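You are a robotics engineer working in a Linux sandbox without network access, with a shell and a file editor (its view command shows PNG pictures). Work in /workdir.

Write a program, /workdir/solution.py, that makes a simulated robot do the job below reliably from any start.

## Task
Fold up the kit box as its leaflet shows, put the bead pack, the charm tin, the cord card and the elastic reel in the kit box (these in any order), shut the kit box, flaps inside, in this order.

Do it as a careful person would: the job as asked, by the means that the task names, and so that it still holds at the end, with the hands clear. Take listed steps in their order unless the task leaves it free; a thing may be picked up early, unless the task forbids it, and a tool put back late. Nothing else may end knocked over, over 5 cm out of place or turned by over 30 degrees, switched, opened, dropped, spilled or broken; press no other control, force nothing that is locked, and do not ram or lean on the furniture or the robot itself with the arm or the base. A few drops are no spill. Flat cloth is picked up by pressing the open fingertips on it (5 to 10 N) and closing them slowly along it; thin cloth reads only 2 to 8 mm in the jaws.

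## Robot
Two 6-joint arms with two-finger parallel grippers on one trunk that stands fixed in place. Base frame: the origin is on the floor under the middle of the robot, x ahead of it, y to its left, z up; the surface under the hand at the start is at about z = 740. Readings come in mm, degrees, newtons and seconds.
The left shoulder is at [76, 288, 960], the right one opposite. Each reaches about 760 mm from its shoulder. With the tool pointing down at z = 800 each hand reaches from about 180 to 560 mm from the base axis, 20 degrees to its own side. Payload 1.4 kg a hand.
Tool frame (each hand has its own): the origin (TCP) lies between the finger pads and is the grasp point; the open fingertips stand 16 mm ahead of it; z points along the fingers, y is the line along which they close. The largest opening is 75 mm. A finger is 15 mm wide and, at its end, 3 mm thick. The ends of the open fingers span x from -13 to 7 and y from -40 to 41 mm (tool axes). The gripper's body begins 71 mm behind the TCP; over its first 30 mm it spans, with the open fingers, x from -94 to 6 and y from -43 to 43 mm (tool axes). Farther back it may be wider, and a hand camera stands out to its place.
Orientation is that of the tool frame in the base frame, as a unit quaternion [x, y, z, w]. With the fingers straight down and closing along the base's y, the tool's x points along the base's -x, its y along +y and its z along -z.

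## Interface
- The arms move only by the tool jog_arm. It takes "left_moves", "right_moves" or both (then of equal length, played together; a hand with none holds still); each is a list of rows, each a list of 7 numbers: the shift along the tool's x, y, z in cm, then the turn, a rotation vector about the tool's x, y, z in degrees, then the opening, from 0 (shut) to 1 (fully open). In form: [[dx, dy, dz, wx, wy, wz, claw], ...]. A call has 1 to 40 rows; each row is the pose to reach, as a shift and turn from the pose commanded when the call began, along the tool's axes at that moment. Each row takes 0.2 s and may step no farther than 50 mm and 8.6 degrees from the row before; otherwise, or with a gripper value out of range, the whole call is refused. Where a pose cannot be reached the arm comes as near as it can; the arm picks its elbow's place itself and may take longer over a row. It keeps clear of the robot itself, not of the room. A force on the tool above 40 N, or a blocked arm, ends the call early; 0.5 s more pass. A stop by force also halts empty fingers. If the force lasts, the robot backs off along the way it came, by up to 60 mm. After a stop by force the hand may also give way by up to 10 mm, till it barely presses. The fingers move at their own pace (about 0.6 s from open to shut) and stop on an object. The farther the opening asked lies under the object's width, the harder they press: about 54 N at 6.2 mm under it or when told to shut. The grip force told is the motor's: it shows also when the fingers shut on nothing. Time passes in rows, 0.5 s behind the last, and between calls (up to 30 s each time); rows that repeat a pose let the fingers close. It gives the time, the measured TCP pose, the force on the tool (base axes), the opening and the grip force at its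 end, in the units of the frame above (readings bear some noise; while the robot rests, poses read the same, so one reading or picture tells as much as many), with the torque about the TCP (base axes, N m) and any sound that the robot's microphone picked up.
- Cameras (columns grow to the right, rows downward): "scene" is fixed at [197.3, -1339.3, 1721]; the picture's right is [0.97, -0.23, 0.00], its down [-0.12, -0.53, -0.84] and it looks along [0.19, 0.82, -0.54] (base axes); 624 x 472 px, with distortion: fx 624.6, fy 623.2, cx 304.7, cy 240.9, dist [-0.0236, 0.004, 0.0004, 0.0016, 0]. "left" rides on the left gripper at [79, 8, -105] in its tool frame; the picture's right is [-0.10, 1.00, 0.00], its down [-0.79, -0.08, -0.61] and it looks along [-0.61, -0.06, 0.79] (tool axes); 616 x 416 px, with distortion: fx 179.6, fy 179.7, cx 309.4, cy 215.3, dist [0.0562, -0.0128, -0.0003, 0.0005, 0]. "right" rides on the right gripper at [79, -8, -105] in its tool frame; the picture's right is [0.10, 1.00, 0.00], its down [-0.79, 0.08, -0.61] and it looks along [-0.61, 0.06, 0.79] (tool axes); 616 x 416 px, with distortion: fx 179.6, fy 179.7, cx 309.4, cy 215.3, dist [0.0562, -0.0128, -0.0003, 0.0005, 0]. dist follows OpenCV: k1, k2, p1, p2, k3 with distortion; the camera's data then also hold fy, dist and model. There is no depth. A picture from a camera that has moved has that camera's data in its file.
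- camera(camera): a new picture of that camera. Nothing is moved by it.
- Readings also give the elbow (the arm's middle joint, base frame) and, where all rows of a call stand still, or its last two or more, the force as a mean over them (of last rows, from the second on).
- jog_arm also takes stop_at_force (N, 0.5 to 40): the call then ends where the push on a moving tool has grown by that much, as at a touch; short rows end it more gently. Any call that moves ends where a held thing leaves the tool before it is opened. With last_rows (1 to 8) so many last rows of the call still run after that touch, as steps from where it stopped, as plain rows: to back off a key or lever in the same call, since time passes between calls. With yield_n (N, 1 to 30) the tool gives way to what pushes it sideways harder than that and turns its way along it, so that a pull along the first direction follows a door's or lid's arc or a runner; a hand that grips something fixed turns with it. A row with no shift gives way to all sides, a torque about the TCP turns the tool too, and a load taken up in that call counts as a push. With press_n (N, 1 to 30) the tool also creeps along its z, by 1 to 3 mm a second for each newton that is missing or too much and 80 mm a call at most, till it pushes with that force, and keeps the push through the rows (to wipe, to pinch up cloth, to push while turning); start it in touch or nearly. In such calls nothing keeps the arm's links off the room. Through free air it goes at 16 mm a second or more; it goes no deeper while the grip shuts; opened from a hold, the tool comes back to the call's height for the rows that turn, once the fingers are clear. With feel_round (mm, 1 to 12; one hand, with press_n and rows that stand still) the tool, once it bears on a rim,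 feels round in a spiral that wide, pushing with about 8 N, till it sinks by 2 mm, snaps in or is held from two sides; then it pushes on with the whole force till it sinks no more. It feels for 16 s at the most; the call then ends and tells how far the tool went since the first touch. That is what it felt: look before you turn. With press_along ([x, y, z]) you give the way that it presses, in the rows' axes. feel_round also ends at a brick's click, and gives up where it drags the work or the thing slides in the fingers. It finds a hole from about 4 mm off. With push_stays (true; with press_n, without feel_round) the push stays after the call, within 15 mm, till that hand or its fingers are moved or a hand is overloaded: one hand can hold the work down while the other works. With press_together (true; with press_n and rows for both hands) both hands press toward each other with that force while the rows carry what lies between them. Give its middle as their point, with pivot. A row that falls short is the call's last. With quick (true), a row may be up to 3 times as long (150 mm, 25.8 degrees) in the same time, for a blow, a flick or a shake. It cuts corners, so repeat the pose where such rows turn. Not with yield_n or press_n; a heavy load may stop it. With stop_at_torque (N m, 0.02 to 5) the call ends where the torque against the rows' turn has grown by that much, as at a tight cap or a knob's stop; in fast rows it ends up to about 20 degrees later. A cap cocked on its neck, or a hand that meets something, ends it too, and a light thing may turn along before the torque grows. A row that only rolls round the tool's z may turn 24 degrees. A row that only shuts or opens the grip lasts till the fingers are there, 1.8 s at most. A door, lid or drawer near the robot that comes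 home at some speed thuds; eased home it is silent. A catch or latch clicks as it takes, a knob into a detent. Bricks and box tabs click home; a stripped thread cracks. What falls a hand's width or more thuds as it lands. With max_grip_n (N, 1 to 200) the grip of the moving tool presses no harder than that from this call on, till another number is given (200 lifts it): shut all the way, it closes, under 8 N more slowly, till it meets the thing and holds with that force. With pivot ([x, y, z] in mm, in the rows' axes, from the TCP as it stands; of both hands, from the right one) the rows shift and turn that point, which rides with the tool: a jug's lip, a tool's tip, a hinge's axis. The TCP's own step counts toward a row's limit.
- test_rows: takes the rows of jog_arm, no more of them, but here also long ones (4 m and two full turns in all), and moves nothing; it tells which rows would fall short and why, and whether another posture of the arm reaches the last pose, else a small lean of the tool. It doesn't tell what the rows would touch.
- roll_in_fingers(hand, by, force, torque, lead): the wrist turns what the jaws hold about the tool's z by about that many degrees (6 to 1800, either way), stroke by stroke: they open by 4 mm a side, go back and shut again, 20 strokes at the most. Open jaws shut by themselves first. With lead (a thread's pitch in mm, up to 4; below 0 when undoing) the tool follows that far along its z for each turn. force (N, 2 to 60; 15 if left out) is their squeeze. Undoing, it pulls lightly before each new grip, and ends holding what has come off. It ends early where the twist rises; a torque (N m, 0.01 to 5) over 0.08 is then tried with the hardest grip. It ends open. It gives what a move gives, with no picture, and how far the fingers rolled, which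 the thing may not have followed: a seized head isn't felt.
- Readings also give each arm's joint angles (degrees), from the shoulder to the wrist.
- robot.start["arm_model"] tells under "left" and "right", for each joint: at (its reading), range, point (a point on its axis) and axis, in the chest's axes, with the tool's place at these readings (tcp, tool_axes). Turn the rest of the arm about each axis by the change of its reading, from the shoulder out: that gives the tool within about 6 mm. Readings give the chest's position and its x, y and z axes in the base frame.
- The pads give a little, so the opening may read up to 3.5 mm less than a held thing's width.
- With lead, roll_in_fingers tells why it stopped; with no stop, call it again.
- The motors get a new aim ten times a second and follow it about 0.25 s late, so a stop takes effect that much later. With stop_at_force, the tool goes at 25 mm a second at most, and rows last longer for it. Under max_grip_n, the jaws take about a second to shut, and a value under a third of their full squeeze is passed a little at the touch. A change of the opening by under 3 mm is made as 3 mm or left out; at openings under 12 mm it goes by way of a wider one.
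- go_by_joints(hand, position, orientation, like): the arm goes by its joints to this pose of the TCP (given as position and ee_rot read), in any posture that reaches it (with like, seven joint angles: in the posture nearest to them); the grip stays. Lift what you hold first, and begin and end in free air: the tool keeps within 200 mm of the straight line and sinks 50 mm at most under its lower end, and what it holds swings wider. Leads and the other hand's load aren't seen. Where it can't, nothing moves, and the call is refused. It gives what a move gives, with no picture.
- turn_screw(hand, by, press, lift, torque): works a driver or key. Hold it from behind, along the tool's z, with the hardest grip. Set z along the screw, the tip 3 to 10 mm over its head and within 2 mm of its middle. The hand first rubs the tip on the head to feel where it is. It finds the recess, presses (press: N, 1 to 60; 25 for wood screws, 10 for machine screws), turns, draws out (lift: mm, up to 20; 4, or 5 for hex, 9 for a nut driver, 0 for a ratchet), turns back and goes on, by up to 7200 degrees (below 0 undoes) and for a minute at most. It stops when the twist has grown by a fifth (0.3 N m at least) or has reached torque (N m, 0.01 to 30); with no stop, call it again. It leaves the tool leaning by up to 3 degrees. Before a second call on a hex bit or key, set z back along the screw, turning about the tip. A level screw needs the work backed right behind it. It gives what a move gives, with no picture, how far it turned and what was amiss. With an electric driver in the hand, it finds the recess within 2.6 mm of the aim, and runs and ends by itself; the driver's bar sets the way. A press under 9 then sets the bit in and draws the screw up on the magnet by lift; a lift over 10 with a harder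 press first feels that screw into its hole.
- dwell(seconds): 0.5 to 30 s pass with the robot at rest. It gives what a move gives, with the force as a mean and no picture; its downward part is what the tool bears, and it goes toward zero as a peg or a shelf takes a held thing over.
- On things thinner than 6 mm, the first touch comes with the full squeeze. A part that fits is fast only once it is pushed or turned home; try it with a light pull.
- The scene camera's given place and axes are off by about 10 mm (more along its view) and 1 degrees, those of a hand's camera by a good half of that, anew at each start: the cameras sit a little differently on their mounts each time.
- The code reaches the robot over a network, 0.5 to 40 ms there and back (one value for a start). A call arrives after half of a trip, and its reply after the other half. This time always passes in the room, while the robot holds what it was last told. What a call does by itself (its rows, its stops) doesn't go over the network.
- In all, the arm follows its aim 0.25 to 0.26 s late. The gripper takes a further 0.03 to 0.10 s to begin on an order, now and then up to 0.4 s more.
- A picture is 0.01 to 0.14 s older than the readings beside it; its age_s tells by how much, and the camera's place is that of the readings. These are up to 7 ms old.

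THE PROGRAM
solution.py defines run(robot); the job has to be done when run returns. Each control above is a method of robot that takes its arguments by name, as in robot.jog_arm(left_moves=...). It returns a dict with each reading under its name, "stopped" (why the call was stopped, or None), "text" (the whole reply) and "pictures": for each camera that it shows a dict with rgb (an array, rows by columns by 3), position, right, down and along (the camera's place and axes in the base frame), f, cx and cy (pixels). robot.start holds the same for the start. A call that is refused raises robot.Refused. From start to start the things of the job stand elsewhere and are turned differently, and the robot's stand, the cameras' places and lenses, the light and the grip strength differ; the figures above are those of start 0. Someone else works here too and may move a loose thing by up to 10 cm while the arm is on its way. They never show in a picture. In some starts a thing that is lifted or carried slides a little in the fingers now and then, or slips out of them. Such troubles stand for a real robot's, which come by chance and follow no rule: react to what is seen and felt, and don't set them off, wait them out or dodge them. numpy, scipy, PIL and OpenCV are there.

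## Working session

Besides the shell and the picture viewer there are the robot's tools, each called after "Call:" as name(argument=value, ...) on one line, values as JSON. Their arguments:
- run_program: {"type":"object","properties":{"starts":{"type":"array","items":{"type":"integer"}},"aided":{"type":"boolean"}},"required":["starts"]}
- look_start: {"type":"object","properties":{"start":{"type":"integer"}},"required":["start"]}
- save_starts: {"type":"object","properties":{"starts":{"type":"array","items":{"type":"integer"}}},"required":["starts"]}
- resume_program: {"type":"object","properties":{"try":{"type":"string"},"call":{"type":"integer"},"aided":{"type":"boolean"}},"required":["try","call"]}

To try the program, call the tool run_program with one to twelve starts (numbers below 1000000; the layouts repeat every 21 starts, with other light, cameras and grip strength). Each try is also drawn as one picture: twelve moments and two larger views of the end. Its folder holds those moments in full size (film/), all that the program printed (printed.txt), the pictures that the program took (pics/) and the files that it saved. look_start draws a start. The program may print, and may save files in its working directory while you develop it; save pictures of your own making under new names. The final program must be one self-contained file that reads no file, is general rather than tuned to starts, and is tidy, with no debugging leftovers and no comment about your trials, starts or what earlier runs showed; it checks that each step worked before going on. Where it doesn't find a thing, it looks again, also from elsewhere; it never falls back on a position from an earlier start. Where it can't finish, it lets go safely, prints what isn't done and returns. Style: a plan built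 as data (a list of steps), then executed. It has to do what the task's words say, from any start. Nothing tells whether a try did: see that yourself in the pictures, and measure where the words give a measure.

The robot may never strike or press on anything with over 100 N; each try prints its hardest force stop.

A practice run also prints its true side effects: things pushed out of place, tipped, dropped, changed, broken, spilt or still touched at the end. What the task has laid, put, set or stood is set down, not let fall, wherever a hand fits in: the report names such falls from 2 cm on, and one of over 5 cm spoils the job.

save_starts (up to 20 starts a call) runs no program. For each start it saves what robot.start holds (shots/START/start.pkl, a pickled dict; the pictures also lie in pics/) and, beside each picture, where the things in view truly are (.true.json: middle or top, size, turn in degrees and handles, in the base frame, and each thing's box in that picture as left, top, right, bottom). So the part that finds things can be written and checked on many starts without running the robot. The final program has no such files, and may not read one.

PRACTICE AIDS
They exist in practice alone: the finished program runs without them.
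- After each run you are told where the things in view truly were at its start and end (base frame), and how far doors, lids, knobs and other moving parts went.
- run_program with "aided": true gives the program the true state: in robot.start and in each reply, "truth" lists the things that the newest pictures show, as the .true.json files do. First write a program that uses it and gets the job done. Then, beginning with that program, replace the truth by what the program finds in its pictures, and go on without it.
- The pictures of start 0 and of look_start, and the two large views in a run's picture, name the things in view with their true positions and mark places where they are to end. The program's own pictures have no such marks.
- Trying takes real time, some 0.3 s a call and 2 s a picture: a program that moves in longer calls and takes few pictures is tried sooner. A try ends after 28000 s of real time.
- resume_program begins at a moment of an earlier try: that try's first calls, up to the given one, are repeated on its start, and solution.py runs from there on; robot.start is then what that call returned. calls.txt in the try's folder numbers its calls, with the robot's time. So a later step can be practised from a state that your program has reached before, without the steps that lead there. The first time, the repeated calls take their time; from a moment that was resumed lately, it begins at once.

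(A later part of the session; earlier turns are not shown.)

Call:
run_program(starts=[19,0,18,8], aided=true)

```text
start 19: the program ran to its end; ended at 141 s after 115 calls; force stops 0; side effects: none; picture: runs/046_start19/film.png
truly, at the start (base frame, mm): kit box middle [462.0, 67.0, 741.0], turned -93.0 degrees; bead pack middle [333.0, -183.0, 754.0], turned -81.0 degrees; kit box inside top [464.0, 67.0, 743.0], turned -93.0 degrees; charm tin middle [402.0, -173.0, 754.0], turned -81.0 degrees; cord card middle [476.0, -162.0, 754.0], turned -81.0 degrees; elastic reel middle [550.0, -151.0, 754.0], turned -81.0 degrees; beige goods board middle [442.0, -167.0, 743.0], turned -81.0 degrees; kit box inner wall middle [327.0, 74.0, 741.0], turned to 0.0 degrees (shut 90.0, open 0.0); kit box wall top middle [351.0, 73.0, 741.0], turned to -0.0 degrees (shut 90.0, open 0.0); kit box front wall middle [376.0, 72.0, 741.0], turned to -0.0 degrees (shut 90.0, open 0.0); kit box right front ear middle [367.0, -46.0, 741.0], turned to -0.0 degrees (shut 90.0, open 0.0); kit box left front ear middle [381.0, 190.0, 741.0], turned to -0.0 degrees (shut 90.0, open 0.0); kit box right side middle [455.0, -51.0, 741.0], turned to 0.0 degrees (shut 90.0, open 0.0); kit box left side middle [469.0, 185.0, 741.0], turned to 0.0 degrees (shut 90.0, open 0.0); kit box right back ear middle [540.0, -56.0, 741.0], turned to 0.0 degrees (shut 90.0, open 0.0); kit box back wall middle [548.0, 62.0, 741.0], turned to -0.0 degrees (shut 90.0, open 0.0)
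truly, at the end (base frame, mm): kit box middle [457.0, 67.0, 742.0], turned -93.0 degrees; bead pack middle [333.0, -183.0, 754.0], turned -81.0 degrees; kit box inside top [459.0, 67.0, 743.0], turned -93.0 degrees; charm tin middle [402.0, -173.0, 754.0], turned -81.0 degrees; cord card middle [476.0, -162.0, 754.0], turned -81.0 degrees; elastic reel middle [550.0, -151.0, 754.0], turned -81.0 degrees; kit box left side middle [463.0, 165.0, 763.0], turned to 86.1 degrees (shut 90.0, open 0.0); kit box right side middle [450.0, -51.0, 742.0], turned to 0.2 degrees (shut 90.0, open 0.0); kit box left front ear middle [376.0, 176.0, 763.0], turned to -11.3 degrees (shut 90.0, open 0.0); kit box right front ear middle [362.0, -45.0, 742.0], turned to 0.0 degrees (shut 90.0, open 0.0); kit box left back ear middle [547.0, 165.0, 763.0], turned to -11.4 degrees (shut 90.0, open 0.0); kit box front wall middle [371.0, 72.0, 742.0], turned to 0.0 degrees (shut 90.0, open 0.0); beige goods board middle [442.0, -167.0, 743.0], turned -81.0 degrees; kit box back wall middle [543.0, 62.0, 742.0], turned to 0.0 degrees (shut 90.0, open 0.0); kit box right back ear middle [535.0, -55.0, 742.0], turned to 0.0 degrees (shut 90.0, open 0.0); kit box wall top middle [346.0, 74.0, 742.0], turned to -0.0 degrees (shut 90.0, open 0.0)
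truly, parts that move: kit box inner wall turns from 90 (shut) to 0 (open) degrees: 0 at the start, 0 to 0 on the way, -0 at the end; kit box wall top turns from 90 (shut) to 0 (open) degrees: -0 at the start, -0 to -0 on the way, -0 at the end; kit box front wall turns from 90 (shut) to 0 (open) degrees: -0 at the start, -0 to -0 on the way, 0 at the end; kit box right front ear turns from 90 (shut) to 0 (open) degrees: -0 at the start, -0 to -0 on the way, 0 at the end; kit box left front ear turns from 90 (shut) to 0 (open) degrees: -0 at the start, -27 to -0 on the way, -11.3 at the end; kit box right side turns from 90 (shut) to 0 (open) degrees: 0 at the start, 0 to 0.4 on the way, 0.2 at the end; kit box left side turns from 90 (shut) to 0 (open) degrees: 0 at the start, 0 to 145.7 on the way, 86.1 at the end; kit box right back ear turns from 90 (shut) to 0 (open) degrees: 0 at the start, 0 to 0 on the way, 0 at the end
fold up the right side: it stands at 0 degrees
fold up the right side: it stands at 0 degrees
Giving up: it stands at 0 degrees. Not done: fold up the right side; fold in the left back ear; fold in the left front ear; fold in the right back ear; fold in the right front ear; raise and lock the front wall; fold up the left wing; fold up the right wing; fold up the flap; raise the lid; put the bead pack in the box; put the cord card in the box; put the charm tin in the box; put the elastic reel in the box; shut the box.

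start 0: the program ran to its end; ended at 140 s after 116 calls; force stops 0; side effects: none; picture: runs/046_start0/film.png
truly, at the start (base frame, mm): kit box middle [427.0, 132.0, 741.0], turned -103.0 degrees; bead pack middle [616.0, -187.0, 754.0], turned 91.0 degrees; kit box inside top [428.0, 132.0, 743.0], turned -103.0 degrees; charm tin middle [546.0, -188.0, 754.0], turned 91.0 degrees; cord card middle [471.0, -190.0, 754.0], turned 91.0 degrees; elastic reel middle [396.0, -191.0, 754.0], turned 91.0 degrees; kit box right front ear middle [315.0, 37.0, 741.0], turned to -0.0 degrees (shut 90.0, open 0.0); kit box front wall middle [343.0, 151.0, 741.0], turned to -0.0 degrees (shut 90.0, open 0.0); kit box wall top middle [319.0, 157.0, 741.0], turned to -0.0 degrees (shut 90.0, open 0.0); kit box inner wall middle [295.0, 162.0, 741.0], turned to 0.0 degrees (shut 90.0, open 0.0); kit box right side middle [401.0, 17.0, 741.0], turned to 0.0 degrees (shut 90.0, open 0.0); kit box right back ear middle [484.0, -1.0, 741.0], turned to 0.0 degrees (shut 90.0, open 0.0); kit box back wall middle [510.0, 114.0, 741.0], turned to -0.0 degrees (shut 90.0, open 0.0); kit box left front ear middle [367.0, 267.0, 741.0], turned to -0.0 degrees (shut 90.0, open 0.0); kit box left side middle [453.0, 248.0, 741.0], turned to 0.0 degrees (shut 90.0, open 0.0); kit box left back ear middle [536.0, 229.0, 741.0], turned to 0.0 degrees (shut 90.0, open 0.0)
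truly, at the end (base frame, mm): kit box middle [424.0, 141.0, 742.0], turned -102.0 degrees; bead pack middle [616.0, -187.0, 754.0], turned 91.0 degrees; kit box inside top [426.0, 141.0, 743.0], turned -102.0 degrees; charm tin middle [546.0, -188.0, 754.0], turned 91.0 degrees; cord card middle [471.0, -190.0, 754.0], turned 91.0 degrees; elastic reel middle [396.0, -191.0, 754.0], turned 91.0 degrees; kit box left side middle [445.0, 237.0, 763.0], turned to 86.6 degrees (shut 90.0, open 0.0); kit box right side middle [399.0, 26.0, 742.0], turned to 0.0 degrees (shut 90.0, open 0.0); kit box right front ear middle [313.0, 45.0, 742.0], turned to 0.0 degrees (shut 90.0, open 0.0); kit box left front ear middle [361.0, 261.0, 763.0], turned to -12.3 degrees (shut 90.0, open 0.0); kit box left back ear middle [528.0, 224.0, 763.0], turned to -12.4 degrees (shut 90.0, open 0.0); kit box front wall middle [340.0, 160.0, 742.0], turned to 0.0 degrees (shut 90.0, open 0.0); kit box back wall middle [508.0, 123.0, 742.0], turned to 0.0 degrees (shut 90.0, open 0.0); kit box wall top middle [316.0, 165.0, 742.0], turned to -0.0 degrees (shut 90.0, open 0.0); kit box right back ear middle [482.0, 8.0, 742.0], turned to 0.0 degrees (shut 90.0, open 0.0); kit box inner wall middle [292.0, 170.0, 742.0], turned to -0.0 degrees (shut 90.0, open 0.0)
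truly, parts that move: kit box right front ear turns from 90 (shut) to 0 (open) degrees: -0 at the start, -0 to -0 on the way, 0 at the end; kit box front wall turns from 90 (shut) to 0 (open) degrees: -0 at the start, -0 to -0 on the way, 0 at the end; kit box wall top turns from 90 (shut) to 0 (open) degrees: -0 at the start, -0 to -0 on the way, -0 at the end; kit box inner wall turns from 90 (shut) to 0 (open) degrees: 0 at the start, 0 to 0 on the way, -0 at the end; kit box right side turns from 90 (shut) to 0 (open) degrees: 0 at the start, 0 to 0.1 on the way, 0 at the end; kit box right back ear turns from 90 (shut) to 0 (open) degrees: 0 at the start, 0 to 0 on the way, 0 at the end; kit box back wall turns from 90 (shut) to 0 (open) degrees: -0 at the start, -0 to -0 on the way, 0 at the end; kit box left front ear turns from 90 (shut) to 0 (open) degrees: -0 at the start, -27.9 to -0 on the way, -12.3 at the end
fold up the right side: it stands at 4 degrees
fold up the right side: it stands at 0 degrees
Giving up: it stands at 0 degrees. Not done: fold up the right side; fold in the left back ear; fold in the left front ear; fold in the right back ear; fold in the right front ear; raise and lock the front wall; fold up the left wing; fold up the right wing; fold up the flap; raise the lid; put the bead pack in the box; put the cord card in the box; put the charm tin in the box; put the elastic reel in the box; shut the box.

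start 18: the program ran to its end; ended at 185 s after 146 calls; force stops 0; side effects: none; picture: runs/046_start18/film.png
truly, at the start (base frame, mm): kit box middle [410.0, 82.0, 741.0], turned -77.0 degrees; bead pack middle [577.0, -258.0, 754.0], turned 72.0 degrees; kit box inside top [412.0, 82.0, 743.0], turned -77.0 degrees; charm tin middle [511.0, -236.0, 754.0], turned 72.0 degrees; cord card middle [440.0, -213.0, 754.0], turned 72.0 degrees; elastic reel middle [369.0, -189.0, 754.0], turned 72.0 degrees; kit box inner wall middle [279.0, 51.0, 741.0], turned to -0.0 degrees (shut 90.0, open 0.0); kit box wall top middle [302.0, 56.0, 741.0], turned to -0.0 degrees (shut 90.0, open 0.0); kit box front wall middle [326.0, 62.0, 741.0], turned to -0.0 degrees (shut 90.0, open 0.0); kit box right front ear middle [352.0, -53.0, 741.0], turned to -0.0 degrees (shut 90.0, open 0.0); kit box left front ear middle [297.0, 176.0, 741.0], turned to -0.0 degrees (shut 90.0, open 0.0); kit box right side middle [437.0, -33.0, 741.0], turned to 0.0 degrees (shut 90.0, open 0.0); kit box left side middle [383.0, 197.0, 741.0], turned to 0.0 degrees (shut 90.0, open 0.0); beige goods board middle [473.0, -224.0, 743.0], turned 72.0 degrees; kit box back wall middle [493.0, 102.0, 741.0], turned to -0.0 degrees (shut 90.0, open 0.0); kit box right back ear middle [520.0, -13.0, 741.0], turned to 0.0 degrees (shut 90.0, open 0.0)
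truly, at the end (base frame, mm): kit box middle [399.0, 87.0, 742.0], turned -73.0 degrees; bead pack middle [577.0, -258.0, 754.0], turned 72.0 degrees; kit box inside top [401.0, 88.0, 743.0], turned -73.0 degrees; charm tin middle [511.0, -236.0, 754.0], turned 72.0 degrees; cord card middle [440.0, -213.0, 754.0], turned 72.0 degrees; elastic reel middle [369.0, -189.0, 754.0], turned 72.0 degrees; kit box left side middle [370.0, 184.0, 763.0], turned to 79.0 degrees (shut 90.0, open 0.0); kit box left front ear middle [317.0, 140.0, 768.0], turned to 84.0 degrees (shut 90.0, open 0.0); kit box left back ear middle [436.0, 178.0, 767.0], turned to 88.2 degrees (shut 90.0, open 0.0); kit box front wall middle [317.0, 63.0, 742.0], turned to 0.0 degrees (shut 90.0, open 0.0); kit box back wall middle [481.0, 112.0, 742.0], turned to 0.0 degrees (shut 90.0, open 0.0); kit box wall top middle [293.0, 56.0, 742.0], turned to -0.0 degrees (shut 90.0, open 0.0); kit box right side middle [427.0, -7.0, 763.0], turned to 84.0 degrees (shut 90.0, open 0.0); kit box inner wall middle [269.0, 49.0, 742.0], turned to -0.0 degrees (shut 90.0, open 0.0); kit box right front ear middle [344.0, -34.0, 763.0], turned to -4.9 degrees (shut 90.0, open 0.0); kit box right back ear middle [509.0, 15.0, 763.0], turned to -4.8 degrees (shut 90.0, open 0.0)
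truly, parts that move: kit box inner wall turns from 90 (shut) to 0 (open) degrees: -0 at the start, -0 to -0 on the way, -0 at the end; kit box wall top turns from 90 (shut) to 0 (open) degrees: -0 at the start, -0 to -0 on the way, -0 at the end; kit box front wall turns from 90 (shut) to 0 (open) degrees: -0 at the start, -0 to -0 on the way, 0 at the end; kit box right front ear turns from 90 (shut) to 0 (open) degrees: -0 at the start, -17.6 to -0 on the way, -4.9 at the end; kit box left front ear turns from 90 (shut) to 0 (open) degrees: -0 at the start, -17.9 to 159.8 on the way, 84 at the end; kit box right side turns from 90 (shut) to 0 (open) degrees: 0 at the start, 0 to 142.3 on the way, 84 at the end; kit box left side turns from 90 (shut) to 0 (open) degrees: 0 at the start, 0 to 142.4 on the way, 79 at the end; kit box back wall turns from 90 (shut) to 0 (open) degrees: -0 at the start, -0 to -0 on the way, 0 at the end
fold in the right back ear: it stands at 0 degrees
fold in the right back ear: it stands at 0 degrees
Giving up: it stands at 0 degrees. Not done: fold in the right back ear; fold in the right front ear; raise and lock the front wall; fold up the left wing; fold up the right wing; fold up the flap; raise the lid; put the bead pack in the box; put the cord card in the box; put the charm tin in the box; put the elastic reel in the box; shut the box.

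start 8: the program ran to its end; ended at 110 s after 91 calls; force stops 2, the hardest at 40 N; side effects: none; picture: runs/046_start8/film.png
truly, at the start (base frame, mm): kit box middle [482.0, 84.0, 741.0], turned -111.0 degrees; bead pack middle [452.0, -125.0, 754.0], turned -101.0 degrees; kit box inside top [484.0, 84.0, 743.0], turned -111.0 degrees; charm tin middle [521.0, -138.0, 754.0], turned -101.0 degrees; cord card middle [594.0, -153.0, 754.0], turned -101.0 degrees; elastic reel middle [668.0, -167.0, 754.0], turned -101.0 degrees; kit box inner wall middle [357.0, 134.0, 741.0], turned to 0.0 degrees (shut 90.0, open 0.0); kit box wall top middle [379.0, 125.0, 741.0], turned to -0.0 degrees (shut 90.0, open 0.0); kit box front wall middle [402.0, 116.0, 741.0], turned to -0.0 degrees (shut 90.0, open 0.0); kit box right front ear middle [358.0, 6.0, 741.0], turned to -0.0 degrees (shut 90.0, open 0.0); kit box left front ear middle [443.0, 226.0, 741.0], turned to -0.0 degrees (shut 90.0, open 0.0); kit box right side middle [439.0, -26.0, 741.0], turned to 0.0 degrees (shut 90.0, open 0.0); kit box left side middle [525.0, 195.0, 741.0], turned to 0.0 degrees (shut 90.0, open 0.0); kit box back wall middle [562.0, 53.0, 741.0], turned to -0.0 degrees (shut 90.0, open 0.0); kit box right back ear middle [519.0, -56.0, 741.0], turned to 0.0 degrees (shut 90.0, open 0.0); kit box left back ear middle [605.0, 163.0, 741.0], turned to 0.0 degrees (shut 90.0, open 0.0)
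truly, at the end (base frame, mm): kit box middle [483.0, 85.0, 742.0], turned -111.0 degrees; bead pack middle [452.0, -125.0, 754.0], turned -101.0 degrees; kit box inside top [484.0, 85.0, 743.0], turned -111.0 degrees; charm tin middle [521.0, -138.0, 754.0], turned -101.0 degrees; cord card middle [594.0, -153.0, 754.0], turned -101.0 degrees; elastic reel middle [668.0, -167.0, 754.0], turned -101.0 degrees; kit box left side middle [518.0, 177.0, 763.0], turned to 86.0 degrees (shut 90.0, open 0.0); kit box right side middle [440.0, -25.0, 742.0], turned to 0.0 degrees (shut 90.0, open 0.0); kit box left front ear middle [439.0, 213.0, 763.0], turned to -11.0 degrees (shut 90.0, open 0.0); kit box left back ear middle [599.0, 150.0, 763.0], turned to -10.9 degrees (shut 90.0, open 0.0); kit box right front ear middle [358.0, 7.0, 742.0], turned to 0.0 degrees (shut 90.0, open 0.0); kit box front wall middle [403.0, 117.0, 742.0], turned to 0.1 degrees (shut 90.0, open 0.0); kit box back wall middle [563.0, 54.0, 742.0], turned to -0.0 degrees (shut 90.0, open 0.0); kit box wall top middle [380.0, 126.0, 742.0], turned to -0.0 degrees (shut 90.0, open 0.0); kit box right back ear middle [519.0, -55.0, 742.0], turned to 0.0 degrees (shut 90.0, open 0.0); kit box inner wall middle [357.0, 134.0, 742.0], turned to -0.0 degrees (shut 90.0, open 0.0)
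truly, parts that move: kit box inner wall turns from 90 (shut) to 0 (open) degrees: 0 at the start, 0 to 0 on the way, -0 at the end; kit box wall top turns from 90 (shut) to 0 (open) degrees: -0 at the start, -0 to -0 on the way, -0 at the end; kit box front wall turns from 90 (shut) to 0 (open) degrees: -0 at the start, -0 to 0.1 on the way, 0.1 at the end; kit box right front ear turns from 90 (shut) to 0 (open) degrees: -0 at the start, -0 to -0 on the way, 0 at the end; kit box left front ear turns from 90 (shut) to 0 (open) degrees: -0 at the start, -26.2 to -0 on the way, -11 at the end; kit box right side turns from 90 (shut) to 0 (open) degrees: 0 at the start, 0 to 8.5 on the way, 0 at the end; kit box left side turns from 90 (shut) to 0 (open) degrees: 0 at the start, 0 to 145.4 on the way, 86 at the end; kit box back wall turns from 90 (shut) to 0 (open) degrees: -0 at the start, -0 to -0 on the way, -0 at the end
fold up the right side: stopped in row 5 (right hand): the force on the tool passed its limit at 40 N (the readings are from after the stop); the commanded pose is now the measured one
fold up the right side: stopped in row 5 (right hand): the force on the tool passed its limit at 40 N (the readings are from after the stop); the commanded pose is now the measured one
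Giving up: stopped in row 5 (right hand): the force on the tool passed its limit at 40 N (the readings are from after the stop); the commanded pose is now the measured one. Not done: fold up the right side; fold in the left back ear; fold in the left front ear; fold in the right back ear; fold in the right front ear; raise and lock the front wall; fold up the left wing; fold up the right wing; fold up the flap; raise the lid; put the bead pack in the box; put the cord card in the box; put the charm tin in the box; put the elastic reel in the box; shut the box.
```

```bash
cd /workdir && cat runs/046_start19/log.txt | cut -c1-220 | head -100
```

```text
3 2s view/travel L(379,231,900)e(-1,1,0)g75 R(360,-170,899)e(0,0,-1)g75
6 4s view/travel L(469,190,848)e(-1,0,-2)g75 R(439,-41,859)e(-1,-1,-1)g75
9 10s view/travel L(398,200,860)e(-2,0,-0)g75 R(427,-122,850)e(-3,-2,-0)g75
12 14s view/travel L(428,170,859)e(-2,0,-1)g75 R(399,-131,880)e(-1,-1,-0)g75
   look@14 BAD n10 fit24,68 place(450,100,0) 
   look@14 ok n10 fit64,69 place(447,64,-94) 
   spot bead pack 316,-185,98 true 315,-184,-82
   spot cord card 461,-163,99 true 458,-165,-82
   spot charm tin 387,-174,0 true 384,-175,-82
   spot elastic reel 536,-152,0 true 532,-155,-82
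== 0 fold up the left side @14 14s real 38s
   team@14 [('l', ['left side', 0, 12, 1]), ('r', [[30, 0], 0, 32, 10, -1])] margin 11
15 20s approach/travel L(-154,1,89)e(-1,1,-1) R(28,4,93)e(-2,4,3)
   look@17 ok n2 fit123,124 place(447,64,-94) off(0,0,0;-0.0)
18 22s perform1500/hold R(30,-1,10)e(0,-1,-1)
19 23s perform1500/hold R(35,-5,-4)e(5,-5,-5)F(0,0,-22)
20 24s perform1502/raise_edg L(-154,-2,10)e(-1,-2,2) R(34,-5,-4)e(4,-5,-5)F(0,0,-22)
21 25s perform1502/raise_edg L(-154,-5,2)e(-2,-5,2)F(0,0,-3) R(34,-5,-4)e(4,-5,-5)F(0,0,-22)
22 26s perform1502/raise_edg L(-149,-6,1)e(-6,-6,1)F(3,0,-3) R(33,-5,-3)e(3,-5,-5)F(-1,0,-22)
23 27s perform1502/raise_edg L(-134,-5,2)e(8,-5,2)F(11,0,-2) R(32,-6,-2)e(2,-6,-4)F(-6,0,-22)
24 28s perform1502/raise_edg L(-134,-5,7)e(8,-5,-1)F(11,0,0) R(32,-6,-2)e(2,-6,-4)F(-6,0,-22) LS=4
25 29s perform1502/raise_edg L(-133,-5,15)e(7,-5,-1)F(12,0,-0) R(32,-6,-2)e(2,-6,-4)F(-6,0,-22) LS=16
26 30s perform1502/raise_edg L(-131,-5,19)e(6,-5,-3)F(12,0,-2) R(32,-6,-2)e(2,-6,-4)F(-6,0,-22) LS=21
27 32s perform1502/raise_edg L(-129,-5,24)e(6,-5,-2)F(11,0,-3) R(32,-6,-2)e(2,-6,-4)F(-6,0,-22) LS=29
28 34s perform1502/raise_edg L(-155,-2,15)e(1,-2,-0) R(34,-5,-3)e(4,-5,-5)F(0,0,-22) LS=10
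29 35s spied_att/perform1503 L(-156,-2,4)e(0,-2,0) R(34,-5,-3)e(4,-5,-5)F(0,0,-22)
30 37s spied_att/perform1504 L(-135,1,4)e(-4,1,2) R(34,-5,-3)e(4,-5,-5)F(0,0,-22)
31 38s perform1505/follow L(-132,1,12)e(-6,1,-0)F(1,0,3) R(34,-5,-3)e(4,-5,-5)F(0,0,-22) LS=19
32 39s perform1505/follow L(-131,1,16)e(-7,1,-1)F(2,0,3) R(33,-5,-3)e(3,-5,-5)F(-1,0,-22) LS=25
33 39s perform1505/follow L(-129,0,20)e(-7,0,-0)F(3,0,3) R(33,-6,-3)e(3,-6,-5)F(-1,0,-22) LS=30
34 40s perform1505/follow L(-126,0,23)e(-7,0,1)F(4,0,4) R(33,-6,-3)e(3,-6,-4)F(-2,0,-22) LS=36
35 41s perform1505/follow L(-119,0,31)e(-2,0,6)F(6,0,4) R(33,-6,-3)e(3,-6,-4)F(-3,0,-22) LS=50
36 42s perform1505/follow L(-96,-1,37)e(13,-1,7)F(8,0,1) R(32,-6,-3)e(2,-6,-4)F(-4,0,-22) LS=88
37 43s perform1505/follow L(-100,-2,25)e(-11,-2,-7)F(3,0,-4) R(33,-5,-3)e(3,-5,-5)F(-2,0,-22) LS=77
38 44s perform1505/follow L(-100,-2,26)e(-6,-2,-7)F(5,0,-3) R(32,-6,-3)e(2,-6,-4)F(-2,0,-22)
39 44s perform1505/follow L(-98,-2,27)e(-4,-2,-6)F(6,0,-2) R(32,-6,-3)e(2,-6,-4)F(-3,0,-22) LS=81
40 45s perform1505/follow L(-90,-3,28)e(1,-3,-4)F(8,0,-2) R(32,-6,-3)e(2,-6,-4)F(-4,0,-22) LS=99
41 46s perform1505/follow L(-78,-4,26)e(4,-4,-4)F(8,0,-4) R(32,-6,-3)e(2,-6,-4)F(-4,0,-22) LS=126
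42 48s perform1505/follow L(-74,-4,21)e(-2,-4,-1)F(5,0,-6) R(33,-5,-3)e(3,-5,-4)F(-3,0,-22) lfe=-5 LS=137 lbe=-5
43 48s perform1505/follow L(-74,-4,20)e(-4,-4,2)F(5,0,-7) R(33,-5,-3)e(3,-5,-4)F(-2,0,-22) lfe=-10 LS=139 lbe=-10
44 49s perform1505/follow L(-73,-4,19)e(-3,-4,2)F(5,0,-8) R(33,-5,-3)e(3,-5,-4)F(-2,0,-22) lfe=-14 LS=141 lbe=-14
45 50s perform1505/follow L(-73,-4,18)e(-3,-4,1)F(5,0,-9) R(32,-5,-3)e(2,-5,-4)F(-3,0,-22) lfe=-17 lbe=-17
46 50s perform1505/follow L(-72,-4,18)e(-3,-4,1)F(6,0,-9) R(32,-5,-3)e(2,-5,-4)F(-3,0,-22) lfe=-20 LS=144 lbe=-20
47 51s perform1505/follow L(-72,-4,18)e(-2,-4,0)F(6,0,-10) R(32,-5,-3)e(2,-5,-4)F(-3,0,-22) lfe=-22 lbe=-22
48 58s perform1507/wait L(-72,-4,17)e(-2,-4,-0)F(6,0,-10) R(32,-5,-3)e(2,-5,-4)F(-3,0,-22) lfe=-27 LS=146 lbe=-27
49 60s spied_att/perform1509 L(-128,-1,47)e(0,-1,-2) R(34,-5,-4)e(4,-5,-5)F(0,0,-22) lfe=-11 LS=86 lbe=-11
50 61s measure/rise L(-130,-1,98)e(-2,0,-1) R(35,-4,98)e(1,2,-1) box(3,-2,1;0;t0)
   look@52 ok n2 fit78,78 place(446,63,-93) off(2,-1,1;-0.3)
   measured LS=84(86) lfe=0(-11) lbe=-0(-11)
== 1 fold up the right side @52 61s real 173s
   team@52 [('r', ['right side', 25, 12, -1]), ('l', [[-30, 0], -180, 32, 10, 1])] margin 10
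53 62s approach/rise L(-134,0,98)e(-1,0,-1) R(33,-3,98)e(0,0,-1)
54 64s approach/travel L(-28,1,100)e(2,1,1) R(154,-27,96)e(1,-2,-3)
   look@56 ok n2 fit76,87 place(446,62,-93) off(-1,-1,0;-0.1)
57 66s perform1500/hold L(-29,0,11)e(1,0,-1)
58 67s perform1500/hold L(-35,-6,-2)e(-5,-6,-3)F(0,0,-22)
59 68s perform1502/raise_edg L(-34,-5,-2)e(-4,-5,-3)F(0,0,-22) R(153,-26,8)e(1,-1,-0)
60 69s perform1502/raise_edg L(-34,-5,-2)e(-4,-5,-3)F(0,0,-22) R(154,-28,1)e(3,-3,1)F(0,0,-3)
61 70s perform1502/raise_edg L(-33,-5,-1)e(-3,-5,-3)F(1,0,-22) R(146,-30,1)e(3,-5,1)F(-3,0,-3)
62 71s perform1502/raise_edg L(-32,-5,-1)e(-2,-5,-2)F(6,0,-22) R(136,-30,3)e(-7,-5,3)F(-11,0,-2)
63 73s perform1502/raise_edg L(-31,-5,-1)e(-1,-5,-2)F(6,0,-22) R(87,-41,18)e(-55,-16,10)F(-11,0,0)
64 74s perform1502/raise_edg L(-31,-5,-1)e(-1,-5,-2)F(6,0,-22) R(79,-39,27)e(-62,-14,11)F(-12,0,-0)
65 75s perform1502/raise_edg L(-31,-5,-1)e(-1,-5,-2)F(6,0,-22) R(80,-42,23)e(-58,-17,1)F(-12,0,-2)
66 76s perform1502/raise_edg L(-31,-5,-1)e(-1,-5,-2)F(6,0,-22) R(82,-43,21)e(-53,-18,-6)F(-11,0,-3)
67 78s perform1502/raise_edg L(-33,-5,-1)e(-3,-5,-3)F(0,0,-22) R(156,-25,16)e(0,0,0)
68 80s spied_att/perform1503 L(-33,-5,-1)e(-3,-5,-3)F(0,0,-22) R(157,-26,2)e(1,-1,-1)
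69 81s spied_att/perform1504 L(-33,-5,-1)e(-3,-5,-3)F(0,0,-22) R(138,-24,2)e(7,1,-0)
70 82s perform1505/follow L(-33,-5,-1)e(-3,-5,-3)F(0,0,-22) R(120,-23,23)e(-6,2,10)F(-1,0,3)
71 83s perform1505/follow L(-33,-5,-1)e(-3,-5,-3)F(0,0,-22) R(113,-25,28)e(-1,0,1)F(0,0,0)
72 84s perform1505/follow L(-33,-5,-1)e(-3,-5,-3)F(0,0,-22) R(106,-25,32)e(-1,0,1)F(0,0,0)
73 85s perform1505/follow L(-33,-5,-1)e(-3,-5,-3)F(0,0,-22) R(99,-27,32)e(0,-2,-1)F(0,0,-0)
74 86s perform1505/follow L(-33,-5,-1)e(-3,-5,-3)F(0,0,-22) R(90,-25,33)e(-2,0,1)F(-1,0,-0)
75 87s perform1505/follow L(-33,-5,-1)e(-3,-5,-3)F(0,0,-22) R(84,-26,28)e(0,-1,-2)F(-1,0,-0)
76 88s perform1505/follow L(-33,-5,-1)e(-3,-5,-3)F(0,0,-22) R(77,-26,25)e(-1,-1,-1)F(-1,0,-0)
77 89s perform1505/follow L(-33,-5,-1)e(-3,-5,-3)F(0,0,-22) R(72,-26,18)e(0,-1,-2)F(-1,0,-1)
78 96s perform1507/wait L(-33,-5,-1)e(-3,-5,-3)F(0,0,-22) R(71,-26,18)e(0,-1,-2)F(-1,0,-1)
79 98s spied_att/perform1509 L(-33,-5,-1)e(-3,-5,-3)F(0,0,-22) R(128,-26,48)e(0,-1,-1)
80 99s measure/rise L(-35,-5,99)e(-2,0,-1) R(129,-26,100)e(1,0,1)
   look@82 ok n2 fit52,86 place(447,62,-93) off(-1,-1,0;0.1)
   measured LS=84(86) lfe=0(-11) lbe=-0(-11)
   FAILED it stands at 0 degrees
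83 101s spied_att/let_go L(-34,-5,100)e(0,0,2) R(131,-26,101)e(0,0,1)
   team@83 [('r', ['right side', 25, 12, -1]), ('l', [[-30, 0], -180, 32, 10, 1])] margin 10
84 102s approach/travel L(-30,-2,99)e(0,-2,-1) R(153,-26,99)e(1,-1,-1)
   look@86 ok n2 fit74,88 place(446,63,-94) off(1,1,0;0.3)
87 104s perform1500/hold L(-28,-2,12)e(2,-2,0)
88 105s perform1500/hold L(-33,-7,-1)e(-3,-7,-3)F(0,0,-22)
89 106s perform1502/raise_edg L(-33,-7,-1)e(-3,-7,-3)F(0,0,-22) R(153,-26,7)e(0,-1,-1)
90 108s perform1502/raise_edg L(-33,-7,-1)e(-3,-7,-3)F(0,0,-22) R(155,-28,1)e(3,-3,1)F(0,0,-3)
91 109s perform1502/raise_edg L(-32,-7,-1)e(-2,-7,-3)F(2,0,-22) R(150,-28,2)e(7,-3,2)F(-3,0,-3)
92 110s perform1502/raise_edg L(-31,-8,-1)e(-1,-8,-2)F(6,0,-22) R(137,-30,3)e(-6,-5,3)F(-11,0,-2)
93 111s perform1502/raise_edg L(-31,-8,-1)e(-1,-8,-2)F(6,0,-22) R(88,-36,23)e(-55,-11,15)F(-11,0,0)
94 112s perform1502/raise_edg L(-31,-8,-1)e(-1,-8,-2)F(6,0,-22) R(80,-37,28)e(-61,-12,12)F(-12,0,-0)
95 113s perform1502/raise_edg L(-31,-8,-1)e(-1,-8,-2)F(6,0,-22) R(81,-40,25)e(-57,-15,3)F(-12,0,-2)
96 114s perform1502/raise_edg L(-31,-8,-1)e(-1,-8,-2)F(6,0,-22) R(83,-44,21)e(-52,-19,-6)F(-11,0,-3)
97 116s perform1502/raise_edg L(-33,-7,-1)e(-3,-7,-3)F(0,0,-22) R(157,-25,15)e(1,0,-1)
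98 118s spied_att/perform1503 L(-33,-7,-1)e(-3,-7,-3)F(0,0,-22) R(157,-24,3)e(1,1,-0)
99 119s spied_att/perform1504 L(-33,-7,-1)e(-3,-7,-3)F(0,0,-22) R(139,-23,3)e(9,2,1)
100 120s perform1505/follow L(-32,-7,-1)e(-2,-7,-3)F(0,0,-22) R(119,-20,22)e(-7,5,9)F(-1,0,3)
101 122s perform1505/follow L(-33,-8,-1)e(-3,-8,-3)F(0,0,-22) R(113,-24,29)e(-1,1,2)F(0,0,0)
```

```bash
cd /workdir && for s in 0 18 8; do echo "#### $s"; grep -E "==|team|raise_edg|FAILED|!!|measured|slide|look" runs/046_start$s/log.txt | sed -E 's/perform[0-9]+\///' | sed -E 's/ [LR]\([^)]*\)e\([^)]*\)F\([^)]*,-22\)//' | cut -c1-200; done
```

```text
#### 0
   look@14 ok n10 fit55,57 place(424,133,-102) 
== 0 fold up the left side @14 14s real 37s
   team@14 [('l', ['left side', 0, 12, 1]), ('r', [[30, 0], 0, 32, 10, -1])] margin 11
   look@17 ok n2 fit125,128 place(424,134,-102) off(0,0,0;0.1)
20 24s raise_edg L(-154,-3,9)e(-2,-3,1)
21 25s raise_edg L(-153,-7,-1)e(-1,-7,-1)F(0,0,-3)
22 26s raise_edg L(-146,-6,-0)e(-3,-6,-0)F(3,0,-3) box(-3,0,0;0;t0)
23 27s raise_edg L(-140,-4,0)e(3,-4,0)F(11,0,-2) box(-7,3,0;0;t0)
24 28s raise_edg L(-140,-4,4)e(2,-4,-4)F(11,0,0) LS=4 box(-7,3,0;0;t0)
25 30s raise_edg L(-139,-4,12)e(2,-4,-3)F(12,0,-0) LS=14 box(-7,3,0;0;t0)
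26 31s raise_edg L(-136,-4,19)e(2,-4,-3)F(12,0,-2) LS=24 box(-7,3,0;0;t0)
27 32s raise_edg L(-133,-4,24)e(2,-4,-2)F(11,0,-3) LS=33 box(-7,3,0;0;t0)
28 34s raise_edg L(-157,-2,15)e(-1,-2,-1) LS=12 box(-7,3,0;0;t0)
   look@52 ok n2 fit73,74 place(426,136,-102) off(-2,1,1;0.7)
   measured LS=88(87) lfe=0(-12) lbe=-0(-12)
== 1 fold up the right side @52 61s real 160s
   team@52 [('r', ['right side', 25, 35, -1]), ('l', [[-30, 0], -180, 32, 10, 1])] margin 9
   look@56 ok n2 fit104,113 place(426,135,-102) off(-1,-1,0;0.1)
59 68s raise_edg R(155,-24,7)e(3,1,-1)
60 69s raise_edg R(158,-26,1)e(6,-1,1)F(0,0,-3)
61 70s raise_edg R(154,-30,1)e(11,-5,1)F(-3,0,-3)
62 71s raise_edg R(137,-40,3)e(-6,-15,3)F(-11,0,-2)
63 72s raise_edg R(88,-35,29)e(-54,-10,21)F(-11,0,0)
64 73s raise_edg R(85,-37,34)e(-55,-12,18)F(-12,0,-0)
65 74s raise_edg R(90,-39,30)e(-47,-14,8)F(-12,0,-2)
66 75s raise_edg R(96,-41,26)e(-39,-16,-1)F(-11,0,-3)
67 77s raise_edg R(158,-26,16)e(2,-1,0)
   look@83 ok n2 fit42,70 place(424,136,-102) off(-1,-1,0;0.4)
   measured LS=90(87) lfe=0(-12) lbe=-0(-12) RS=4(0)
   FAILED it stands at 4 degrees
   team@85 [('r', ['right side', 25, 35, -1]), ('l', [[-30, 0], -180, 32, 10, 1])] margin 9
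   look@88 ok n2 fit100,112 place(425,138,-102) off(1,0,0;-0.4)
91 108s raise_edg R(154,-26,5)e(2,-1,-3)
92 109s raise_edg R(156,-27,0)e(4,-2,0)F(0,0,-3)
93 110s raise_edg R(154,-30,0)e(11,-5,0)F(-3,0,-3)
94 111s raise_edg R(137,-36,2)e(-5,-11,2)F(-11,0,-2)
95 112s raise_edg R(91,-36,27)e(-51,-11,19)F(-11,0,0)
96 113s raise_edg R(85,-37,34)e(-55,-12,18)F(-12,0,-0)
97 114s raise_edg R(92,-40,29)e(-46,-15,7)F(-12,0,-2)
98 115s raise_edg R(96,-42,27)e(-39,-17,-0)F(-11,0,-3)
99 117s raise_edg R(156,-27,16)e(0,-2,0)
   look@114 ok n2 fit42,69 place(422,138,-102) off(-2,-1,0;0.1)
   measured LS=89(87) lfe=0(-12) lbe=-0(-12)
   FAILED it stands at 0 degrees
== end @116 140s real 357s {'rfe': 0.0, 'fw': 0.0, 'wt': -0.0, 'iw': -0.0, 'RS': 0.0, 'rbe': 0.0, 'bw': 0.0, 'lfe': -12.3, 'LS': 86.6, 'lbe': -12.4, 'lw': 0.0, 'rw': 0.0, 'lid': -0.0}
#### 18
   look@14 BAD n10 fit28,67 place(450,100,0) 
   look@14 ok n10 fit63,67 place(396,83,-76) 
== 0 fold up the left side @14 14s real 38s
   team@14 [('l', ['left side', 0, 12, 1]), ('r', [[30, 0], 0, 32, 10, -1])] margin 11
   look@17 ok n2 fit122,122 place(395,83,-76) off(0,0,0;0.1)
20 24s raise_edg L(-153,1,7)e(0,1,-1)
21 25s raise_edg L(-155,-6,-1)e(-4,-6,-1)F(0,0,-3)
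22 26s raise_edg L(-152,-6,-0)e(-9,-6,-0)F(3,0,-3)
23 27s raise_edg L(-136,-7,1)e(6,-7,1)F(11,0,-2)
24 28s raise_edg L(-135,-7,9)e(7,-7,1)F(11,0,0) LS=10
25 29s raise_edg L(-132,-7,18)e(8,-7,2)F(12,0,-0) LS=24
26 30s raise_edg L(-130,-7,24)e(8,-7,2)F(12,0,-2) LS=32
27 31s raise_edg L(-127,-7,28)e(8,-7,1)F(11,0,-3) LS=39
28 33s raise_edg L(-156,-1,17)e(0,-1,1) LS=14
   look@48 ok n2 fit75,76 place(395,81,-76) off(1,-1,1;0.8)
   measured LS=84(84) lfe=0(-5) lbe=-0(-5)
== 1 fold up the right side @48 57s real 154s
   team@48 [('r', ['right side', 0, 12, -1]), ('l', [[-30, 0], -180, 32, 10, 1])] margin 11
   look@52 ok n2 fit87,97 place(394,80,-76) off(-2,1,0;0.0)
55 64s raise_edg R(153,0,8)e(0,0,-0)
56 65s raise_edg R(153,-5,-1)e(1,-5,-1)F(0,0,-3)
57 66s raise_edg R(139,-7,-1)e(-4,-7,-1)F(-3,0,-3)
58 67s raise_edg R(133,-8,0)e(-9,-8,0)F(-11,0,-2)
59 68s raise_edg R(133,-7,7)e(-9,-7,-1)F(-11,0,0) RS=9
60 69s raise_edg R(130,-7,18)e(-10,-7,2)F(-12,0,-0) RS=23
61 70s raise_edg R(128,-8,23)e(-10,-8,1)F(-12,0,-2) RS=31
62 71s raise_edg R(125,-8,27)e(-10,-8,0)F(-11,0,-3) RS=38
63 73s raise_edg R(156,-1,15)e(0,-1,-1) RS=14
   look@85 ok n2 fit56,59 place(393,82,-77) off(-1,-1,0;-0.7)
   measured LS=83(84) lfe=0(-5) lbe=-0(-5) RS=80(84) rfe=0(-5) rbe=-0(-5)
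== 2 fold in the left back ear @85 99s real 268s
   team@85 [('l', ['left', 22, 50, 0]), ('r', [[35, 0], 0, 32, 10, -1])] margin 11
   look@89 ok n2 fit61,69 place(393,81,-76) off(-1,0,0;-0.7)
   look@100 ok n2 fit29,33 place(393,83,-77) off(3,-1,0;0.9)
   measured LS=71(73) lfe=0(-5) lbe=88(88) RS=81(84) rfe=0(-5) rbe=-0(-5)
== 3 fold in the left front ear @100 116s real 316s
   team@100 [('l', ['left', 40, 24]), ('r', [[35, 0], 0, 32, 10, -1])] margin 10
   look@104 ok n2 fit72,78 place(394,82,-76) off(-1,-1,0;-0.6)
111 140s spied_att/perform1573 L(-80,-29,28)e(-16,34,1)g6 R(32,-7,4)e(-3,-7,2)F(0,0,-12) lfe=146 LS=78 box(-4,-4,-1;4;t0) !! ['stopped in row 4 (left hand): the held thing left the tool; the commanded
   look@115 ok n2 fit58,59 place(392,85,-74) off(-1,-2,0;1.4)
   measured LS=79(79) lfe=88(84) lbe=88(88) RS=81(84) rfe=0(-5) rbe=-0(-5)
== 4 fold in the right back ear @115 144s real 385s
   team@115 [('r', ['right', 22, 50, 18]), ('l', [[-35, 0], 180, 32, 10, 1])] margin 11
   look@118 ok n2 fit100,134 place(391,85,-73) off(1,0,0;-0.5)
   look@129 ok n2 fit90,104 place(390,87,-74) off(0,0,0;0.5)
   measured LS=80(79) lfe=87(84) lbe=87(88) RS=79(84) rfe=0(-5) rbe=0(-5)
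   FAILED it stands at 0 degrees
   team@130 [('r', ['right', 22, 50, 18]), ('l', [[-35, 0], 180, 32, 10, 1])] margin 11
   look@133 ok n2 fit107,131 place(390,86,-73) off(-1,0,0;-0.2)
   look@144 ok n2 fit84,101 place(389,88,-74) off(0,0,0;0.4)
   measured LS=80(79) lfe=87(84) lbe=87(88) RS=79(84) rfe=-0(-5) rbe=0(-5)
   FAILED it stands at 0 degrees
== end @146 185s real 471s {'iw': -0.0, 'wt': -0.0, 'fw': 0.0, 'rfe': -4.9, 'lfe': 84.0, 'RS': 84.0, 'LS': 79.0, 'bw': 0.0, 'rbe': -4.8, 'lbe': 88.2, 'lw': 0.0, 'lid': -0.0, 'rw': 0.0}
#### 8
   look@14 ok n10 fit56,63 place(484,85,-112) 
== 0 fold up the left side @14 15s real 38s
   team@14 [('l', ['left side', 0, 24, 1]), ('r', [[30, 0], 0, 32, 10, -1])] margin 11
   look@17 ok n2 fit123,124 place(484,85,-111) off(0,0,0;-0.2)
20 25s raise_edg L(-151,1,8)e(1,1,-0)
21 26s raise_edg L(-151,-3,0)e(1,-3,0)F(0,0,-3)
22 27s raise_edg L(-147,-2,1)e(-4,-2,1)F(3,0,-3)
23 28s raise_edg L(-137,-1,1)e(6,-1,1)F(11,0,-2) box(-5,1,0;-0;t0)
24 29s raise_edg L(-137,-1,2)e(5,-1,-6)F(11,0,0) box(-5,1,0;-0;t0)
25 30s raise_edg L(-136,-1,10)e(4,-1,-6)F(12,0,-0) LS=11 box(-5,1,0;-0;t0)
26 31s raise_edg L(-135,0,15)e(3,0,-7)F(12,0,-2) LS=16 box(-5,1,0;-0;t0)
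27 32s raise_edg L(-133,-1,21)e(3,-1,-6)F(11,0,-3) LS=26 box(-5,1,0;-0;t0)
28 34s raise_edg L(-154,-2,13)e(2,-2,-3) LS=7 box(-5,1,0;-0;t0)
   look@52 ok n2 fit76,76 place(484,86,-111) off(-1,0,1;-0.2)
   measured LS=84(86) lfe=0(-11) lbe=-0(-11)
== 1 fold up the right side @52 63s real 165s
   team@52 [('r', ['right side', 25, 35, -1]), ('l', [[-30, 0], -180, 32, 10, 1])] margin 9
   look@56 ok n2 fit100,108 place(484,85,-111) off(-1,-1,0;0.2)
59 70s raise_edg R(153,-26,6)e(1,-1,-2)
60 71s raise_edg R(155,-28,3)e(3,-3,3)F(0,0,-3)
61 72s raise_edg R(153,-29,3)e(10,-4,3)F(-3,0,-3)
62 73s raise_edg R(137,-33,5)e(-6,-8,5)F(-11,0,-2)
63 74s raise_edg R(90,-36,28)e(-52,-11,20)F(-11,0,0)
64 75s raise_edg R(87,-36,34)e(-53,-11,18)F(-12,0,-0)
65 77s raise_edg R(93,-38,31)e(-45,-13,9)F(-12,0,-2)
66 78s raise_edg R(97,-40,27)e(-38,-15,0)F(-11,0,-3)
67 80s raise_edg R(155,-26,15)e(-1,-1,-1)
69 83s spied_att/perform1504 R(143,-24,6)e(12,1,4) !! ['stops so far: 1, the hardest at 40 N', 'stopped in row 5 (right hand): the force on the tool passed its limit at 40 N (the readings are from aft
   FAILED stopped in row 5 (right hand): the force on the tool passed its limit at 40 N (the readings are from after the stop); the commanded pose is now the measured one
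70 84s spied_att/let_go L(-31,-6,5)e(-2,0,-1) R(144,-24,5)e(1,0,-1) !! ['stops so far: 1, the hardest at 40 N']
71 86s let_go/rise L(-33,-7,93)e(-2,-1,-7) R(145,-24,100)e(1,0,-0) !! ['stops so far: 1, the hardest at 40 N']
   team@71 [('r', ['right side', 25, 35, -1]), ('l', [[-30, 0], -180, 32, 10, 1])] margin 9
72 86s approach/rise L(-35,-6,96)e(-2,1,-4) !! ['stops so far: 1, the hardest at 40 N']
73 89s approach/travel L(-32,1,96)e(-2,1,-3) R(155,-26,96)e(3,-1,-4) !! ['stops so far: 1, the hardest at 40 N']
   look@75 ok n2 fit73,81 place(485,84,-112) off(0,-1,0;0.1)
76 90s hold L(-34,0,5)e(-4,0,-6) !! ['stops so far: 1, the hardest at 40 N']
77 92s hold !! ['stops so far: 1, the hardest at 40 N']
78 93s raise_edg R(158,-27,5)e(5,-2,-3) !! ['stops so far: 1, the hardest at 40 N']
79 94s raise_edg R(158,-28,3)e(6,-3,3)F(0,0,-3) !! ['stops so far: 1, the hardest at 40 N']
80 95s raise_edg R(156,-29,3)e(13,-4,3)F(-3,0,-3) !! ['stops so far: 1, the hardest at 40 N']
81 96s raise_edg R(139,-32,5)e(-4,-7,5)F(-11,0,-2) RS=2 !! ['stops so far: 1, the hardest at 40 N']
82 97s raise_edg R(138,-32,11)e(-4,-7,3)F(-11,0,0) RS=8 !! ['stops so far: 1, the hardest at 40 N']
83 98s raise_edg R(89,-33,36)e(-51,-8,21)F(-12,0,-0) RS=0 !! ['stops so far: 1, the hardest at 40 N']
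84 100s raise_edg R(96,-39,26)e(-42,-14,5)F(-12,0,-2) !! ['stops so far: 1, the hardest at 40 N']
85 101s raise_edg R(101,-40,23)e(-34,-15,-3)F(-11,0,-3) !! ['stops so far: 1, the hardest at 40 N']
86 103s raise_edg R(159,-28,13)e(3,-3,-3) !! ['stops so far: 1, the hardest at 40 N']
87 105s spied_att/perform1503 R(156,-26,4)e(0,-1,1) !! ['stops so far: 1, the hardest at 40 N']
88 106s spied_att/perform1504 R(153,-27,5)e(23,-2,2) !! ['stops so far: 2, the hardest at 40 N', 'stopped in row 5 (right hand): the force on the tool passed its limit at 40 N (the readings are from a
   FAILED stopped in row 5 (right hand): the force on the tool passed its limit at 40 N (the readings are from after the stop); the commanded pose is now the measured one
89 107s spied_att/let_go L(-31,-3,4)e(-1,0,-1) R(153,-27,5)e(0,0,-0) !! ['stops so far: 2, the hardest at 40 N']
90 109s let_go/rise L(-33,-5,95)e(-2,-3,-5) R(153,-26,99)e(-1,1,-1) !! ['stops so far: 2, the hardest at 40 N']
91 110s <module>/rise L(-33,-7,133)e(0,-2,-6) R(153,-26,140)e(0,0,0) !! ['stops so far: 2, the hardest at 40 N']
== end @91 110s real 281s {'iw': -0.0, 'wt': -0.0, 'fw': 0.1, 'rfe': 0.0, 'lfe': -11.0, 'RS': 0.0, 'LS': 86.0, 'bw': -0.0, 'rbe': 0.0, 'lbe': -10.9, 'rw': 0.0}
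```

```bash
cd /workdir && sed -n '/== 2 fold/,/FAILED/p' runs/046_start18/log.txt | sed -E 's/spied_att\///' | cut -c1-170; ls -la --time-style=full-iso runs/046_start*/log.txt runs/046_start*/pics/002_left.png
```

```text
== 2 fold in the left back ear @85 99s real 268s
   team@85 [('l', ['left', 22, 50, 0]), ('r', [[35, 0], 0, 32, 10, -1])] margin 11
86 100s approach/rise L(-35,-3,100)e(0,1,0) R(132,2,98)e(0,0,-1)
87 103s approach/travel L(-126,87,98)e(-1,-1,-2) R(35,-1,99)e(0,-1,0)
   look@89 ok n2 fit61,69 place(393,81,-76) off(-1,0,0;-0.7)
90 104s perform1547/hold R(34,-1,12)e(-1,-1,1)
91 105s perform1547/hold R(38,-5,-1)e(3,-5,-3)F(0,0,-12)
92 106s perform1548 L(-126,87,14)e(-1,-2,-1) R(38,-5,-1)e(3,-5,-3)F(0,0,-12)
93 108s perform1551 L(-76,95,14)e(2,3,-1)F(1,-1,0) R(38,-6,-1)e(3,-6,-3)F(0,0,-12) lbe=39
94 110s perform1551 L(-59,63,25)e(-1,1,-3)F(0,-1,0) R(38,-6,-1)e(3,-6,-3)F(0,0,-12) LS=81 lbe=103
95 111s perform1551 L(-77,26,28)e(-3,1,-2)F(-1,-1,0) R(38,-5,-1)e(3,-5,-3)F(0,0,-12) LS=79 lbe=157
96 113s perform1551 L(-93,18,27)e(-3,1,-3)F(-1,0,0) R(38,-5,-1)e(3,-5,-3)F(0,0,-12) LS=74 lbe=170
97 115s perform1552 L(-60,68,24)e(0,0,-2) R(38,-6,-1)e(3,-6,-3)F(0,0,-12) lbe=96
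98 116s measure/rise L(-60,68,101)e(0,0,0) R(37,-5,99)e(-1,1,-2) lbe=88
   look@100 ok n2 fit29,33 place(393,83,-77) off(3,-1,0;0.9)
   measured LS=71(73) lfe=0(-5) lbe=88(88) RS=81(84) rfe=0(-5) rbe=-0(-5)
== 3 fold in the left front ear @100 116s real 316s
   team@100 [('l', ['left', 40, 24]), ('r', [[35, 0], 0, 32, 10, -1])] margin 10
101 118s approach/rise L(-59,67,105)e(0,0,-0) R(40,-3,103)e(0,1,-2)
102 126s approach/travel L(-103,-98,106)e(0,-1,1)g42 R(35,-2,104)e(0,-2,-1)
   look@104 ok n2 fit72,78 place(394,82,-76) off(-1,-1,0;-0.6)
105 128s perform1568/hold R(34,-1,12)e(-1,-1,1)
106 128s perform1568/hold R(38,-5,-1)e(3,-5,-3)F(0,0,-12)
107 130s perform1569 L(-104,-99,26)e(-1,-2,-1)g42 R(38,-5,-1)e(3,-5,-3)F(0,0,-12)
108 131s perform1570 L(-99,-102,25)e(-5,-6,-2)g22 R(38,-5,-1)e(3,-5,-3)F(0,0,-12) lfe=3 LS=76
109 132s perform1571 L(-77,-95,28)e(5,-2,1)g6 R(37,-5,-1)e(2,-5,-3)F(0,0,-12) lfe=34 LS=83
110 138s perform1572 L(-91,-23,28)e(2,3,1)g7 R(35,-7,-1)e(0,-7,-3)F(0,0,-12) lfe=160 LS=76 box(-3,-4,0;5;t0)
111 140s perform1573 L(-80,-29,28)e(-16,34,1)g6 R(32,-7,4)e(-3,-7,2)F(0,0,-12) lfe=146 LS=78 box(-4,-4,-1;4;t0) !! ['stopped in row 4 (left hand): the held thing left the
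112 143s perform1573 L(-62,-63,27)e(2,0,0)g6 R(32,-6,3)e(-3,-6,2)F(0,0,-12) lfe=93 box(-4,-4,0;4;t0)
113 144s measure/rise L(-60,-64,107)e(2,-1,1)g6 R(26,7,164)e(-7,13,58) lfe=84 box(-5,-3,0;4;t0)
   look@115 ok n2 fit58,59 place(392,85,-74) off(-1,-2,0;1.4)
   measured LS=79(79) lfe=88(84) lbe=88(88) RS=81(84) rfe=0(-5) rbe=-0(-5)
== 4 fold in the right back ear @115 144s real 385s
   team@115 [('r', ['right', 22, 50, 18]), ('l', [[-35, 0], 180, 32, 10, 1])] margin 11
116 150s approach/travel L(-36,-4,100)e(-1,-4,-3) R(116,107,156)e(-8,18,53)
   look@118 ok n2 fit100,134 place(391,85,-73) off(1,0,0;-0.5)
119 152s perform1547/hold L(-36,-3,11)e(-1,-3,-1)
120 153s perform1547/hold L(-41,-6,1)e(-6,-6,-1)F(0,0,-12)
121 154s perform1548 L(-40,-6,1)e(-5,-6,-1)F(0,0,-12) R(107,109,65)e(-18,20,52)
122 156s perform1551 L(-40,-6,1)e(-5,-6,-1)F(0,0,-12) R(51,108,70)e(-26,16,57)F(-1,-1,0)
123 158s perform1551 L(-40,-6,1)e(-5,-6,-1)F(0,0,-12) R(38,77,83)e(-20,15,57)F(0,-1,0)
124 159s perform1551 L(-40,-6,1)e(-5,-6,-1)F(0,0,-12) R(60,43,78)e(-13,18,50)F(1,-1,0)
125 160s perform1551 L(-40,-6,1)e(-5,-6,-1)F(0,0,-12) R(77,37,76)e(-11,20,48)F(1,0,0)
126 163s perform1552 L(-40,-6,1)e(-5,-6,-1)F(0,0,-12) R(41,90,85)e(-18,21,61)
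127 164s measure/rise L(-41,-5,104)e(-1,1,1) R(37,107,163)e(-4,17,60)
   look@129 ok n2 fit90,104 place(390,87,-74) off(0,0,0;0.5)
   measured LS=80(79) lfe=87(84) lbe=87(88) RS=79(84) rfe=0(-5) rbe=0(-5)
   FAILED it stands at 0 degrees
-rw-r--r-- 1 agent agent 10198 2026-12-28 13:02:34.827265595 +0000 runs/046_start0/log.txt
-rw-r--r-- 1 agent agent 12520 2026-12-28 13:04:28.551259957 +0000 runs/046_start18/log.txt
-rw-r--r-- 1 agent agent  9607 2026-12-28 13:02:54.251731519 +0000 runs/046_start19/log.txt
-rw-r--r-- 1 agent agent  9427 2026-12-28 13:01:18.697748836 +0000 runs/046_start8/log.txtls: cannot access 'runs/046_start*/pics/002_left.png': No such file or directory
```

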